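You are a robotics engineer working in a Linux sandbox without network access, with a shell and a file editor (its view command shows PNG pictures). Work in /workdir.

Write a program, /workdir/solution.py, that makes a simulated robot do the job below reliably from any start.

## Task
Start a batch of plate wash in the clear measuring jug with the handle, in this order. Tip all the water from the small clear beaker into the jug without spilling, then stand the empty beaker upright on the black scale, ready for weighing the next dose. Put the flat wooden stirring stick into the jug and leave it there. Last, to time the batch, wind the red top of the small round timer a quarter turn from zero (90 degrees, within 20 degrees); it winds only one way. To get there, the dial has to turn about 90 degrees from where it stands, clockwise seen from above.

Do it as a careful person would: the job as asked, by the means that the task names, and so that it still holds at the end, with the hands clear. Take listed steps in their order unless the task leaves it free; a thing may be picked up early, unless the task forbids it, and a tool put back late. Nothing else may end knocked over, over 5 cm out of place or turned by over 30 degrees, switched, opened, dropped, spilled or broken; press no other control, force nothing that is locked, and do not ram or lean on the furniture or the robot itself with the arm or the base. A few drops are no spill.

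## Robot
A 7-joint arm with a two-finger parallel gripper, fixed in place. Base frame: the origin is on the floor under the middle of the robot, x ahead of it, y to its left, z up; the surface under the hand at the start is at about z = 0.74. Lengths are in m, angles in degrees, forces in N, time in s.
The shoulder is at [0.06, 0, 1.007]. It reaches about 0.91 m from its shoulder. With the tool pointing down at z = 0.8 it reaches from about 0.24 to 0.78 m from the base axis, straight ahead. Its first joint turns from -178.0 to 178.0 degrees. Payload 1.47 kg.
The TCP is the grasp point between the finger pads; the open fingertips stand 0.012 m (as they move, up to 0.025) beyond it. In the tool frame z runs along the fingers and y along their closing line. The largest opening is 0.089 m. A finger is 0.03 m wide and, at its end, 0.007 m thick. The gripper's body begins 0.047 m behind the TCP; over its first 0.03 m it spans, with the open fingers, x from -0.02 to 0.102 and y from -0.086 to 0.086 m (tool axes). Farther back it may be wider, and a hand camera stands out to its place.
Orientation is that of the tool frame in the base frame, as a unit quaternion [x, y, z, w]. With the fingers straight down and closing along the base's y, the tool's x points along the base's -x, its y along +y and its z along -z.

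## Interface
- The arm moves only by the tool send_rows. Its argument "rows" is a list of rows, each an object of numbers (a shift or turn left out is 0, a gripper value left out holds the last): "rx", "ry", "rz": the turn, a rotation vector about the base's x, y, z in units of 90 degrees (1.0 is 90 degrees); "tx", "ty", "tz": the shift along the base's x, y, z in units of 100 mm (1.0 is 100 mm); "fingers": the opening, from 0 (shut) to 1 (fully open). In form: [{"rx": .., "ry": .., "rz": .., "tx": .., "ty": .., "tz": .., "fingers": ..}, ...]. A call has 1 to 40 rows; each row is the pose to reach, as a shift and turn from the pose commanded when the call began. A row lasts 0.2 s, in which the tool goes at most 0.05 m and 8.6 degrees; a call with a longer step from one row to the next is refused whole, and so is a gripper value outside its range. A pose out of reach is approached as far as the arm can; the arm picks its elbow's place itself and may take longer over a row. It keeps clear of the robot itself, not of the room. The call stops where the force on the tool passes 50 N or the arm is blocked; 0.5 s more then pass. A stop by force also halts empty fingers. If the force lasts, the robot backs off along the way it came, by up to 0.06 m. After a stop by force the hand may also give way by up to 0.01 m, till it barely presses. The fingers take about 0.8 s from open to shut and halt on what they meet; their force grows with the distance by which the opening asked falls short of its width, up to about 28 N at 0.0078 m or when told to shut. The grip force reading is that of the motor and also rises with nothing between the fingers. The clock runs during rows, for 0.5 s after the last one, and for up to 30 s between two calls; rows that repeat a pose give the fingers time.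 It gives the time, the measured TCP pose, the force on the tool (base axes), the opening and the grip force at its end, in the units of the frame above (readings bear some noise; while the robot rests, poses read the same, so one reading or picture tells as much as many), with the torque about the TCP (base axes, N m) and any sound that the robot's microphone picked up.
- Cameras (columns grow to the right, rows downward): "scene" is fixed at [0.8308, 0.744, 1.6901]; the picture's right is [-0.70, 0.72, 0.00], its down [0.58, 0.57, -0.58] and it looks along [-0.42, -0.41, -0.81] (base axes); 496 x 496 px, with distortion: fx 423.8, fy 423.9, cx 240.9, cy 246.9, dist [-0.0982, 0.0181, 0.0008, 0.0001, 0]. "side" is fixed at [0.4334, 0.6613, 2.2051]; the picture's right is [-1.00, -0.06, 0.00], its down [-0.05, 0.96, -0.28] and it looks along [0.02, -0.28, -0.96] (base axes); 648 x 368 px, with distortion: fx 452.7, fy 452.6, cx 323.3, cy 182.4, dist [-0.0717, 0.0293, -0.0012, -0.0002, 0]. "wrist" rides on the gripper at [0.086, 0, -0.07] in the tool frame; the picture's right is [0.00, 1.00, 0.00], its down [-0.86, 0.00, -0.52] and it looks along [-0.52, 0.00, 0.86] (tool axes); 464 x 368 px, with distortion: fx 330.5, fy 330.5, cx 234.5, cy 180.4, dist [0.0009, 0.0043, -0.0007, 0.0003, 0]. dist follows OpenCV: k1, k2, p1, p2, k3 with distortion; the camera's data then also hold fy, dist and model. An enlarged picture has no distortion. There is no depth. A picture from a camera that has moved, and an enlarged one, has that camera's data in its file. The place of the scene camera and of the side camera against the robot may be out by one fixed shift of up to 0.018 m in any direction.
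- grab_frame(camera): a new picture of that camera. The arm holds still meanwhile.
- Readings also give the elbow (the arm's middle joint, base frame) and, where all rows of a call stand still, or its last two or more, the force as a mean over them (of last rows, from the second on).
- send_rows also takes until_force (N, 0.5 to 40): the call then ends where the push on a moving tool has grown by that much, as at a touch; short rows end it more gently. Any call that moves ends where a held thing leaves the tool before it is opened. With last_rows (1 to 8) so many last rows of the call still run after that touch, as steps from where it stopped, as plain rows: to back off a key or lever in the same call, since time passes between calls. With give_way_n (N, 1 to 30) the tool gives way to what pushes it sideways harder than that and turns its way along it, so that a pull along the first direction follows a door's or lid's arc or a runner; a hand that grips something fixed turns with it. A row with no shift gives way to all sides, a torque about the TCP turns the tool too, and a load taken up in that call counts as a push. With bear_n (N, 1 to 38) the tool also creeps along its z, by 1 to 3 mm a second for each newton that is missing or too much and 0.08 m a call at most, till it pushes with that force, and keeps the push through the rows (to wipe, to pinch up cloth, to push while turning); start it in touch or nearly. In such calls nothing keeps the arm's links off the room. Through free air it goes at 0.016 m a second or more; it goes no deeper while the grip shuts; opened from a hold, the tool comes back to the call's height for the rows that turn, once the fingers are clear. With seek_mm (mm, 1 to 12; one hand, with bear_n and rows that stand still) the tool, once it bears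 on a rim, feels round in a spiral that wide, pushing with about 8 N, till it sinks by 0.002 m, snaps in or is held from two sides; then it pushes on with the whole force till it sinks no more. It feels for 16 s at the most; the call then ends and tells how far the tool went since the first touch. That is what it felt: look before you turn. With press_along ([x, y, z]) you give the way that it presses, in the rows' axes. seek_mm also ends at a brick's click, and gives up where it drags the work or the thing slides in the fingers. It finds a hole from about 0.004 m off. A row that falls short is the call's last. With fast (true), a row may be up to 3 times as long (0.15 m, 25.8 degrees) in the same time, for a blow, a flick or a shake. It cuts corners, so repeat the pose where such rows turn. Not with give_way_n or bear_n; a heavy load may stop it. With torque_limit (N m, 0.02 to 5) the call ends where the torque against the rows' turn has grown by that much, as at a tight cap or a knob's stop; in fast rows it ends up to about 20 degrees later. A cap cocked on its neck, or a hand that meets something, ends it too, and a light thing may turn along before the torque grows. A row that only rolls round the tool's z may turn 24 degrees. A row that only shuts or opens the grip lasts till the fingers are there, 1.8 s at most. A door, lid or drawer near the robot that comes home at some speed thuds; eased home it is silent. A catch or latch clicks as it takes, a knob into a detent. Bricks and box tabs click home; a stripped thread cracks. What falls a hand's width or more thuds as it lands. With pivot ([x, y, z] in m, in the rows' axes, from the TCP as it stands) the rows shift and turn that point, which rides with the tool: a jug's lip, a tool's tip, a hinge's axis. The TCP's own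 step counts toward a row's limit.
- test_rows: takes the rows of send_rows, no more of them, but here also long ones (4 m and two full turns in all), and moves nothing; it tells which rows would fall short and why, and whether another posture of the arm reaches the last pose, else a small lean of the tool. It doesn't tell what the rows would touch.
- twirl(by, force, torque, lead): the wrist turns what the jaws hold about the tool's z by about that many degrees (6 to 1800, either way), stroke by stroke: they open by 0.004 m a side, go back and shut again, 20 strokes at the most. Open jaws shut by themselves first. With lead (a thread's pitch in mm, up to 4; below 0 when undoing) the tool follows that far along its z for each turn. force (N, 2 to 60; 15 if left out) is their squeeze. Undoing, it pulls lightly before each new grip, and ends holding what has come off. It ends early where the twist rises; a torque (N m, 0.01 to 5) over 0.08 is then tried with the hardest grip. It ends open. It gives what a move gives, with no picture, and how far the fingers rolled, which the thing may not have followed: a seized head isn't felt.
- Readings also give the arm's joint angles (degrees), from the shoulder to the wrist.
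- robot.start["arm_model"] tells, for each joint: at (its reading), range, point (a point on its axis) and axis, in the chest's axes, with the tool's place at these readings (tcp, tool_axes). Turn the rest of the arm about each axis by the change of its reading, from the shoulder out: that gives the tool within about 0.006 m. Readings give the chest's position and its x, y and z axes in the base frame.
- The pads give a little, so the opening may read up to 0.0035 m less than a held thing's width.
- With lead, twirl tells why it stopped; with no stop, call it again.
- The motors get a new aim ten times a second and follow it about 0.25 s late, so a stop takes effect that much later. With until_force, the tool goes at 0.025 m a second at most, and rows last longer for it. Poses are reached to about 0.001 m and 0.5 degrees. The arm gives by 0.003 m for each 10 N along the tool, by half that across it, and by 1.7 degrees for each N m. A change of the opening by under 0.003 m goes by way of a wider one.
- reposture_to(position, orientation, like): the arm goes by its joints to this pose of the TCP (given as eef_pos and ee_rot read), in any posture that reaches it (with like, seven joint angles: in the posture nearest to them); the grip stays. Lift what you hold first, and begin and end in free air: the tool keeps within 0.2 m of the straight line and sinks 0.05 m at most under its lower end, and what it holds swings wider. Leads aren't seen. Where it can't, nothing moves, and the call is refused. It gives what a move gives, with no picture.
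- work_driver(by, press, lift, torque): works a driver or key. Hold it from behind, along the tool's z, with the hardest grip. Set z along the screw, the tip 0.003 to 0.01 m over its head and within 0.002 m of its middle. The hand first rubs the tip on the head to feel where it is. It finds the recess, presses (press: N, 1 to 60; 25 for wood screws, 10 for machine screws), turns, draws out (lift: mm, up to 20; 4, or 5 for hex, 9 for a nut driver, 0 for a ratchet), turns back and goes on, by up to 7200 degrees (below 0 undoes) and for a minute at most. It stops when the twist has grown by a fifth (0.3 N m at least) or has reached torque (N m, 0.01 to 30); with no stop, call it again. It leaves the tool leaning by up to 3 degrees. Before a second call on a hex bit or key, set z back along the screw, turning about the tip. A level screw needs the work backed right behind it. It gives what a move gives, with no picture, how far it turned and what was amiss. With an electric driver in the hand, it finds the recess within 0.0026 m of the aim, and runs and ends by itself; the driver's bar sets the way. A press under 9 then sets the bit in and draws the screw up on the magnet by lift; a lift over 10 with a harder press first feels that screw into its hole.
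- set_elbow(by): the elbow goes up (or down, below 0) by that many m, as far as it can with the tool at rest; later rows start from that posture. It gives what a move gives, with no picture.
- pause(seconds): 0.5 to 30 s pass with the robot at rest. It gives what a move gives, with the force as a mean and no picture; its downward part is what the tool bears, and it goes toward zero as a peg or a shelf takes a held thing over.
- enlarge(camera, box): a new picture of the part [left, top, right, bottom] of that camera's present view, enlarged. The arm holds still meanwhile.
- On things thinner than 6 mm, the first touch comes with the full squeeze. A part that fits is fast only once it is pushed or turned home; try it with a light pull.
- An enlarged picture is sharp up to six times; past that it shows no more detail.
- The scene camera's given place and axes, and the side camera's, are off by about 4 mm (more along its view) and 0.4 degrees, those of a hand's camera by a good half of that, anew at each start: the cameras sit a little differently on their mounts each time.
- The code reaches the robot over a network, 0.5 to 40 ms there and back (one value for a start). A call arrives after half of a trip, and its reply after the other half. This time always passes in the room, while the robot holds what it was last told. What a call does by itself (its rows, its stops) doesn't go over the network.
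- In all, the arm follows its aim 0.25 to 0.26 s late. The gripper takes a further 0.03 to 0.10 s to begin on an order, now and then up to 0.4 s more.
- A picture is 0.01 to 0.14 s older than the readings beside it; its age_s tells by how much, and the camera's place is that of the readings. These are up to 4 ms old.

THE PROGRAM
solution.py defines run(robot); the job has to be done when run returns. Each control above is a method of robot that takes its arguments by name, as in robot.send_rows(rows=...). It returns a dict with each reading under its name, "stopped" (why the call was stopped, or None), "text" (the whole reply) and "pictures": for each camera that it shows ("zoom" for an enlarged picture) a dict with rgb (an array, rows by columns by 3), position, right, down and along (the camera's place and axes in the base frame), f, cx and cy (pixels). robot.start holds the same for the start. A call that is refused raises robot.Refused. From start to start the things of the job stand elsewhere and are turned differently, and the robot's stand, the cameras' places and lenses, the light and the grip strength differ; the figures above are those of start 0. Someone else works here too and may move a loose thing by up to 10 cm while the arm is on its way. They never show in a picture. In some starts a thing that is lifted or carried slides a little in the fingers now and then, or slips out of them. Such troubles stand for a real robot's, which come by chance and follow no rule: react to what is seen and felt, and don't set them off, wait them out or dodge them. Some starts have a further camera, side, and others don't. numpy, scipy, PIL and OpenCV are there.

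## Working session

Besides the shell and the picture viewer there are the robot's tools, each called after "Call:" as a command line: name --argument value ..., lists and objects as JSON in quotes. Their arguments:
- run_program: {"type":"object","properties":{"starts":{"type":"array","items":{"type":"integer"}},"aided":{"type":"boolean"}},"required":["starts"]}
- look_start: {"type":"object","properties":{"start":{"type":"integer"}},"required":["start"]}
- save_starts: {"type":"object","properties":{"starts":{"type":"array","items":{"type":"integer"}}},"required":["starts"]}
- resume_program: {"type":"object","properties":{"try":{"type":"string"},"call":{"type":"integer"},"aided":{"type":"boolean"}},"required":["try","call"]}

Start 0 reads:
time_s: 0.0
eef_pos: [0.3843, 0.258, 1.2262]
ee_rot: [0.0, 1.0, 0.0, 0.0]
contact_force: [-0.6, 0.4, -0.4]
wrist_torque: [0.01, 0.0, 0.02]
grip_width: 0.0888
gripper_force: 0.1
joint angles: [37.6, -4.2, 0.8, 78.0, 0.1, 106.2, -141.5]
elbow: [0.084, 0.0218, 1.3047]
chest position: [0.0001, 0.0, 1.0071]
chest axes: [[1.0, 0.0, 0.0], [0.0, 1.0, 0.0], [0.0, 0.0, 1.0]]
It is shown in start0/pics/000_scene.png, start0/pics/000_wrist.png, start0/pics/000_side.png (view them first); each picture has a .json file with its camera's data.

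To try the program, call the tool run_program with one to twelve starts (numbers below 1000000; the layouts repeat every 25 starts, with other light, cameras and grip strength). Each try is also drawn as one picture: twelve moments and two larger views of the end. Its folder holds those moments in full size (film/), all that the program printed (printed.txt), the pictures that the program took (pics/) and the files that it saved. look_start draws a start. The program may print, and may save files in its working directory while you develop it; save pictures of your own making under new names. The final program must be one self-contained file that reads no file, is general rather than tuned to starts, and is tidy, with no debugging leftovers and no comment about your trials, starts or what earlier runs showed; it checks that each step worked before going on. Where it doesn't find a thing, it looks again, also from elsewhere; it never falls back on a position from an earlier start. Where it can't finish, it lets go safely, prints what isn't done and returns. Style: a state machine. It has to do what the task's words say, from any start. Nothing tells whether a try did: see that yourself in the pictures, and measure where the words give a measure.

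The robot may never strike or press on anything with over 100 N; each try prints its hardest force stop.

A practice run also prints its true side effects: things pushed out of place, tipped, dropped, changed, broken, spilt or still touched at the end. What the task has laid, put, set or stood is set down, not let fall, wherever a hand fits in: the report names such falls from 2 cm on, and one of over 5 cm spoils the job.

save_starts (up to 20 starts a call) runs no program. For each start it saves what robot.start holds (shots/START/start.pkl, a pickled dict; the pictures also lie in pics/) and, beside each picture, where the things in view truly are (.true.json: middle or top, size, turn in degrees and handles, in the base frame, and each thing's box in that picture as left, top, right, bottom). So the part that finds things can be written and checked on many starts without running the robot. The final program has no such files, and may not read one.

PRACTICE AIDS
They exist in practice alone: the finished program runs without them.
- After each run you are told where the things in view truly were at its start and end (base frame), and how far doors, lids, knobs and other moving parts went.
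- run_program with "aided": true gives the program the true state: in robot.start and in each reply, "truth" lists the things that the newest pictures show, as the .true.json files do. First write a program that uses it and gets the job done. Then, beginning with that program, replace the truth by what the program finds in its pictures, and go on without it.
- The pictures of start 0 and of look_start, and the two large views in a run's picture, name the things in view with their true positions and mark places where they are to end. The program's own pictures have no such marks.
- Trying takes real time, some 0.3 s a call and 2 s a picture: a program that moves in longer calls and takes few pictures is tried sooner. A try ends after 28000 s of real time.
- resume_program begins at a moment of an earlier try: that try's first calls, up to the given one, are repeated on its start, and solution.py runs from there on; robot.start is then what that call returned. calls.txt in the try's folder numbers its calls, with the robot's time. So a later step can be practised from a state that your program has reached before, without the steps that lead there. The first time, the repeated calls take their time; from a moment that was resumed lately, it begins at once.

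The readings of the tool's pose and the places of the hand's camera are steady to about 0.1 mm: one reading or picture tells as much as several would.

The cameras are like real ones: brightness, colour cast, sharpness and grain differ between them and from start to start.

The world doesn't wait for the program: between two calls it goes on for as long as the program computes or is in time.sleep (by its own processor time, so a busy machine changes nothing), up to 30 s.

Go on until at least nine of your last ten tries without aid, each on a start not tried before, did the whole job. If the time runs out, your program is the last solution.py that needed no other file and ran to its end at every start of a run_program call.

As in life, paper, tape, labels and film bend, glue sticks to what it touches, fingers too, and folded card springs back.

```bash
cd /workdir; ls -laR . | head -50; for f in start0/pics/*.json; do echo $f; cat $f; echo; done; nproc; free -g; python3 -V; pip list 2>/dev/null
```

```text
.:
total 16
drwxr-xr-x  4 agent agent 4096 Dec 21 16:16 .
drwxr-xr-x 22 root  root  4096 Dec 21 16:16 ..
drwxr-xr-x  2 agent agent 4096 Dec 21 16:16 pics
drwxr-xr-x  3 agent agent 4096 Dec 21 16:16 start0

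./pics:
total 8
drwxr-xr-x 2 agent agent 4096 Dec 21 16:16 .
drwxr-xr-x 4 agent agent 4096 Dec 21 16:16 ..

./start0:
total 12
drwxr-xr-x 3 agent agent 4096 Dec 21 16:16 .
drwxr-xr-x 4 agent agent 4096 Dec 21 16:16 ..
drwxr-xr-x 2 agent agent 4096 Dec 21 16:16 pics

./start0/pics:
total 828
drwxr-xr-x 2 agent agent   4096 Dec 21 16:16 .
drwxr-xr-x 3 agent agent   4096 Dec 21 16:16 ..
-rw-r--r-- 1 agent agent    273 Jan  1  1970 000_scene.json
-rw-r--r-- 1 agent agent 305161 Jan  1  1970 000_scene.png
-rw-r--r-- 1 agent agent    278 Jan  1  1970 000_side.json
-rw-r--r-- 1 agent agent 319464 Jan  1  1970 000_side.png
-rw-r--r-- 1 agent agent    269 Jan  1  1970 000_wrist.json
-rw-r--r-- 1 agent agent 199436 Jan  1  1970 000_wrist.png
start0/pics/000_scene.json
{"position": [0.8308, 0.744, 1.6901], "right": [-0.6959, 0.7181, 0.0], "down": [0.5839, 0.5659, -0.5821], "along": [-0.418, -0.4051, -0.8131], "f": 423.8, "cx": 240.9, "cy": 246.9, "fy": 423.9, "dist": [-0.0982, 0.0181, 0.0008, 0.0001, 0], "model": "radial", "age_s": 0.13}
start0/pics/000_side.json
{"position": [0.4334, 0.6613, 2.2051], "right": [-0.9984, -0.0562, 0.0], "down": [-0.054, 0.9593, -0.2771], "along": [0.0156, -0.2766, -0.9608], "f": 452.7, "cx": 323.3, "cy": 182.4, "fy": 452.6, "dist": [-0.0717, 0.0293, -0.0012, -0.0002, 0], "model": "radial", "age_s": 0.129}
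start0/pics/000_wrist.json
{"position": [0.2984, 0.2579, 1.2967], "right": [-0.0, 1.0, 0.0006], "down": [0.8549, -0.0003, 0.5188], "along": [0.5188, 0.0006, -0.8549], "f": 330.5, "cx": 234.5, "cy": 180.4, "fy": 330.5, "dist": [0.0009, 0.0043, -0.0007, 0.0003, 0], "model": "radial", "age_s": 0.1}
2
               total        used        free      shared  buff/cache   available
Mem:               3           0           3           0           0           3
Swap:              0           0           0
Python 3.13.15
```

View /workdir/start0/pics/000_scene.png

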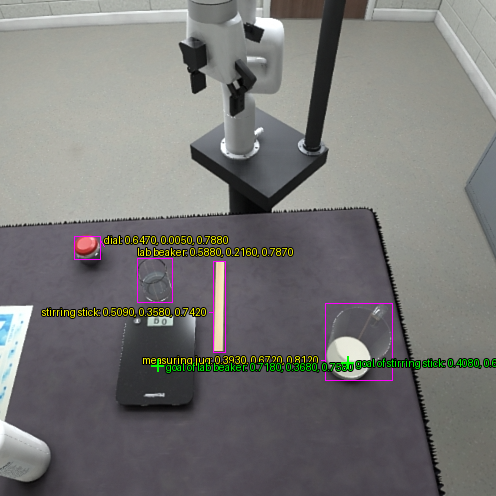

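View /workdir/start0/pics/000_wrist.png

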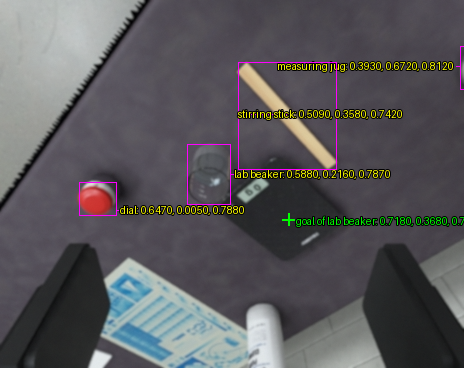

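View /workdir/start0/pics/000_side.png

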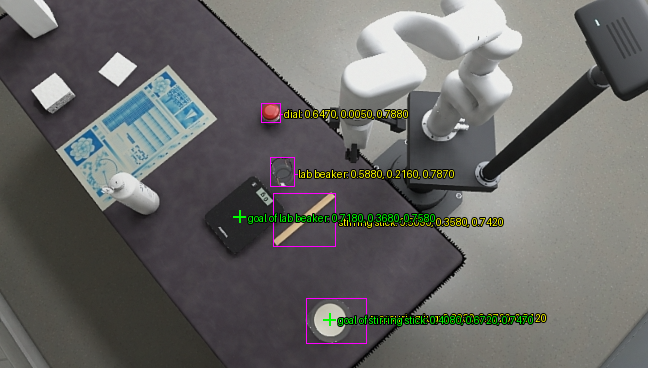

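Call:
save_starts --starts '[0,1,2,3,4,5,6,7,8,9,10,11,12,13,14,15,16,17,18,19]'

```text
shots/0: start.pkl, pics/000_scene.true.json, pics/000_wrist.true.json, pics/000_side.true.json
shots/1: start.pkl, pics/000_scene.true.json, pics/000_wrist.true.json, pics/000_side.true.json
shots/2: start.pkl, pics/000_scene.true.json, pics/000_wrist.true.json, pics/000_side.true.json
shots/3: start.pkl, pics/000_scene.true.json, pics/000_wrist.true.json, pics/000_side.true.json
shots/4: start.pkl, pics/000_scene.true.json, pics/000_wrist.true.json, pics/000_side.true.json
shots/5: start.pkl, pics/000_scene.true.json, pics/000_wrist.true.json, pics/000_side.true.json
shots/6: start.pkl, pics/000_scene.true.json, pics/000_wrist.true.json, pics/000_side.true.json
shots/7: start.pkl, pics/000_scene.true.json, pics/000_wrist.true.json, pics/000_side.true.json
shots/8: start.pkl, pics/000_scene.true.json, pics/000_wrist.true.json, pics/000_side.true.json
shots/9: start.pkl, pics/000_scene.true.json, pics/000_wrist.true.json, pics/000_side.true.json
shots/10: start.pkl, pics/000_scene.true.json, pics/000_wrist.true.json, pics/000_side.true.json
shots/11: start.pkl, pics/000_scene.true.json, pics/000_wrist.true.json, pics/000_side.true.json
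shots/12: start.pkl, pics/000_scene.true.json, pics/000_wrist.true.json, pics/000_side.true.json
shots/13: start.pkl, pics/000_scene.true.json, pics/000_wrist.true.json, pics/000_side.true.json
shots/14: start.pkl, pics/000_scene.true.json, pics/000_wrist.true.json, pics/000_side.true.json
shots/15: start.pkl, pics/000_scene.true.json, pics/000_wrist.true.json, pics/000_side.true.json
shots/16: start.pkl, pics/000_scene.true.json, pics/000_wrist.true.json, pics/000_side.true.json
shots/17: start.pkl, pics/000_scene.true.json, pics/000_wrist.true.json, pics/000_side.true.json
shots/18: start.pkl, pics/000_scene.true.json, pics/000_wrist.true.json, pics/000_side.true.json
shots/19: start.pkl, pics/000_scene.true.json, pics/000_wrist.true.json, pics/000_side.true.json
```

```bash
cd /workdir; python3 -c "
import numpy, scipy, cv2, PIL
print(numpy.__version__, scipy.__version__, cv2.__version__, PIL.__version__)
try:
    import matplotlib; print('mpl')
except Exception as e: print(e)
try:
    import torch; print('torch')
except Exception as e: print(e)
try:
    import sklearn; print('sk')
except Exception as e: print(e)
"; which gcc g++ cc
```

```text
2.3.5 1.16.1 4.12.0 12.3.0
No module named 'matplotlib'
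No module named 'torch'
No module named 'sklearn'which: no gcc in (/usr/local/sbin:/usr/local/bin:/usr/sbin:/usr/bin:/sbin:/bin)
which: no g++ in (/usr/local/sbin:/usr/local/bin:/usr/sbin:/usr/bin:/sbin:/bin)
which: no cc in (/usr/local/sbin:/usr/local/bin:/usr/sbin:/usr/bin:/sbin:/bin)
```

Call:
save_starts --starts '[20,21,22,23,24,25,26,27,28,29,30,31,32,33,34,35,36,37,38,39]'

```text
shots/20: start.pkl, pics/000_scene.true.json, pics/000_wrist.true.json, pics/000_side.true.json
shots/21: start.pkl, pics/000_scene.true.json, pics/000_wrist.true.json, pics/000_side.true.json
shots/22: start.pkl, pics/000_scene.true.json, pics/000_wrist.true.json, pics/000_side.true.json
shots/23: start.pkl, pics/000_scene.true.json, pics/000_wrist.true.json, pics/000_side.true.json
shots/24: start.pkl, pics/000_scene.true.json, pics/000_wrist.true.json, pics/000_side.true.json
shots/25: start.pkl, pics/000_scene.true.json, pics/000_wrist.true.json, pics/000_side.true.json
shots/26: start.pkl, pics/000_scene.true.json, pics/000_wrist.true.json, pics/000_side.true.json
shots/27: start.pkl, pics/000_scene.true.json, pics/000_wrist.true.json, pics/000_side.true.json
shots/28: start.pkl, pics/000_scene.true.json, pics/000_wrist.true.json, pics/000_side.true.json
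shots/29: start.pkl, pics/000_scene.true.json, pics/000_wrist.true.json, pics/000_side.true.json
shots/30: start.pkl, pics/000_scene.true.json, pics/000_wrist.true.json, pics/000_side.true.json
shots/31: start.pkl, pics/000_scene.true.json, pics/000_wrist.true.json, pics/000_side.true.json
shots/32: start.pkl, pics/000_scene.true.json, pics/000_wrist.true.json, pics/000_side.true.json
shots/33: start.pkl, pics/000_scene.true.json, pics/000_wrist.true.json, pics/000_side.true.json
shots/34: start.pkl, pics/000_scene.true.json, pics/000_wrist.true.json, pics/000_side.true.json
shots/35: start.pkl, pics/000_scene.true.json, pics/000_wrist.true.json, pics/000_side.true.json
shots/36: start.pkl, pics/000_scene.true.json, pics/000_wrist.true.json, pics/000_side.true.json
shots/37: start.pkl, pics/000_scene.true.json, pics/000_wrist.true.json, pics/000_side.true.json
shots/38: start.pkl, pics/000_scene.true.json, pics/000_wrist.true.json, pics/000_side.true.json
shots/39: start.pkl, pics/000_scene.true.json, pics/000_wrist.true.json, pics/000_side.true.json
```

```bash
cd /workdir; ls -R shots/0; cat shots/0/pics/000_scene.true.json; echo; cat shots/0/pics/000_wrist.true.json; echo; python3 -c "
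import pickle
d=pickle.load(open('shots/0/start.pkl','rb'))
for k,v in d.items():
    if k=='pictures':
        for c,p in v.items():
            print(c,{a:(b if a!='rgb' else b.shape) for a,b in p.items()})
    else: print(k,v)
"
```

```text
shots/0:
pics
start.pkl

shots/0/pics:
000_scene.json
000_scene.png
000_scene.true.json
000_side.json
000_side.png
000_side.true.json
000_wrist.json
000_wrist.png
000_wrist.true.json
{"time_s": 0.0, "things": [{"name": "lab beaker", "centre": [0.588, 0.216, 0.787], "size": [0.075, 0.071, 0.095], "yaw": 56.0, "tilt": 0, "foot_top_z": [0.74, 0.835], "box": [137, 258, 172, 302]}, {"name": "measuring jug", "centre": [0.393, 0.672, 0.812], "size": [0.173, 0.12, 0.145], "yaw": -179.0, "tilt": 0, "foot_top_z": [0.74, 0.885], "handles": [[0.313, 0.671, 0.82]], "box": [325, 303, 392, 380]}, {"name": "bench scale pan", "top": [0.718, 0.368, 0.758], "size": [0.146, 0.14], "yaw": -45.0}, {"name": "stirring stick", "centre": [0.509, 0.358, 0.742], "size": [0.25, 0.022, 0.005], "yaw": -136.0, "tilt": 0, "foot_top_z": [0.74, 0.745], "box": [213, 261, 225, 352]}, {"name": "dial", "centre": [0.647, 0.005, 0.788], "moves": "turns", "axis": [0.0, 0.0, -1.0], "pivot": [0.647, 0.005, 0.779], "now": 0.0, "shut_open": [0.0, 355.0], "box": [74, 236, 100, 259]}]}
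{"time_s": 0.0, "things": [{"name": "lab beaker", "centre": [0.588, 0.216, 0.787], "size": [0.075, 0.071, 0.095], "yaw": 56.0, "tilt": 0, "foot_top_z": [0.74, 0.835], "box": [187, 144, 230, 204]}, {"name": "measuring jug", "centre": [0.393, 0.672, 0.812], "size": [0.173, 0.12, 0.145], "yaw": -179.0, "tilt": 0, "foot_top_z": [0.74, 0.885], "handles": [[0.313, 0.671, 0.82]], "box": [460, 46, 470, 89]}, {"name": "bench scale pan", "top": [0.718, 0.368, 0.758], "size": [0.146, 0.14], "yaw": -45.0}, {"name": "stirring stick", "centre": [0.509, 0.358, 0.742], "size": [0.25, 0.022, 0.005], "yaw": -136.0, "tilt": 0, "foot_top_z": [0.74, 0.745], "box": [238, 62, 336, 169]}, {"name": "dial", "centre": [0.647, 0.005, 0.788], "moves": "turns", "axis": [0.0, 0.0, -1.0], "pivot": [0.647, 0.005, 0.779], "now": 0.0, "shut_open": [0.0, 355.0], "box": [79, 182, 116, 215]}]}
stopped None
text time_s: 0.0
eef_pos: [0.3843, 0.258, 1.2262]
ee_rot: [0.0, 1.0, 0.0, 0.0]
contact_force: [-0.6, 0.4, -0.4]
wrist_torque: [0.01, 0.0, 0.02]
grip_width: 0.0888
gripper_force: 0.1
joint angles: [37.6, -4.2, 0.8, 78.0, 0.1, 106.2, -141.5]
elbow: [0.084, 0.0218, 1.3047]
chest position: [0.0001, 0.0, 1.0071]
chest axes: [[1.0, 0.0, 0.0], [0.0, 1.0, 0.0], [0.0, 0.0, 1.0]]
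time_s 0.0
eef_pos [0.3843, 0.258, 1.2262]
ee_rot [0.0, 1.0, 0.0, 0.0]
contact_force [-0.6, 0.4, -0.4]
wrist_torque [0.01, 0.0, 0.02]
grip_width 0.0888
gripper_force 0.1
joint angles [37.6, -4.2, 0.8, 78.0, 0.1, 106.2, -141.5]
elbow [0.084, 0.0218, 1.3047]
chest position [0.0001, 0.0, 1.0071]
chest axes [[1.0, 0.0, 0.0], [0.0, 1.0, 0.0], [0.0, 0.0, 1.0]]
scene {'position': array([0.8308, 0.744 , 1.6901]), 'right': array([-0.6959,  0.7181,  0.    ]), 'down': array([ 0.5839,  0.5659, -0.5821]), 'along': array([-0.418 , -0.4051, -0.8131]), 'f': 423.8, 'cx': 240.9, 'cy': 246.9, 'fy': 423.9, 'dist': array([-0.0982,  0.0181,  0.0008,  0.0001,  0.    ]), 'model': 'radial', 'age_s': 0.13, 'rgb': (496, 496, 3)}
wrist {'position': array([0.2984, 0.2579, 1.2967]), 'right': array([-0.e+00,  1.e+00,  6.e-04]), 'down': array([ 8.549e-01, -3.000e-04,  5.188e-01]), 'along': array([ 5.188e-01,  6.000e-04, -8.549e-01]), 'f': 330.5, 'cx': 234.5, 'cy': 180.4, 'fy': 330.5, 'dist': array([ 0.0009,  0.0043, -0.0007,  0.0003,  0.    ]), 'model': 'radial', 'age_s': 0.1, 'rgb': (368, 464, 3)}
side {'position': array([0.4334, 0.6613, 2.2051]), 'right': array([-0.9984, -0.0562,  0.    ]), 'down': array([-0.054 ,  0.9593, -0.2771]), 'along': array([ 0.0156, -0.2766, -0.9608]), 'f': 452.7, 'cx': 323.3, 'cy': 182.4, 'fy': 452.6, 'dist': array([-0.0717,  0.0293, -0.0012, -0.0002,  0.    ]), 'model': 'radial', 'age_s': 0.129, 'rgb': (368, 648, 3)}
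arm_model {'at': [37.64, -4.17, 0.8, 77.97, 0.06, 106.2, -141.54], 'range': [[-175.0, 175.0], [-116.0, 118.0], [-175.0, 175.0], [-3.0, 181.0], [-175.0, 175.0], [-95.0, 178.0], [-175.0, 175.0]], 'point': [[0.06, 0.0, 0.0], [0.06, 0.0, 0.0], [0.0431, -0.013, 0.2922], [0.0841, 0.0195, 0.296], [0.3247, 0.2107, 0.466], [0.3247, 0.2107, 0.466], [0.3842, 0.258, 0.369]], 'axis': [[0.0, 0.0, 1.0], [-0.6107, 0.7919, 0.0], [-0.0576, -0.0444, 0.9974], [-0.6217, 0.7832, -0.001], [0.7519, 0.5973, 0.279], [-0.622, 0.7831, -0.0001], [0.0001, 0.0, -1.0]], 'slides': [False, False, False, False, False, False, False], 'tcp': [0.3842, 0.258, 0.2192], 'tool_axes': [[-1.0, 0.0001, -0.0001], [0.0001, 1.0, 0.0], [0.0001, 0.0, -1.0]]}
```

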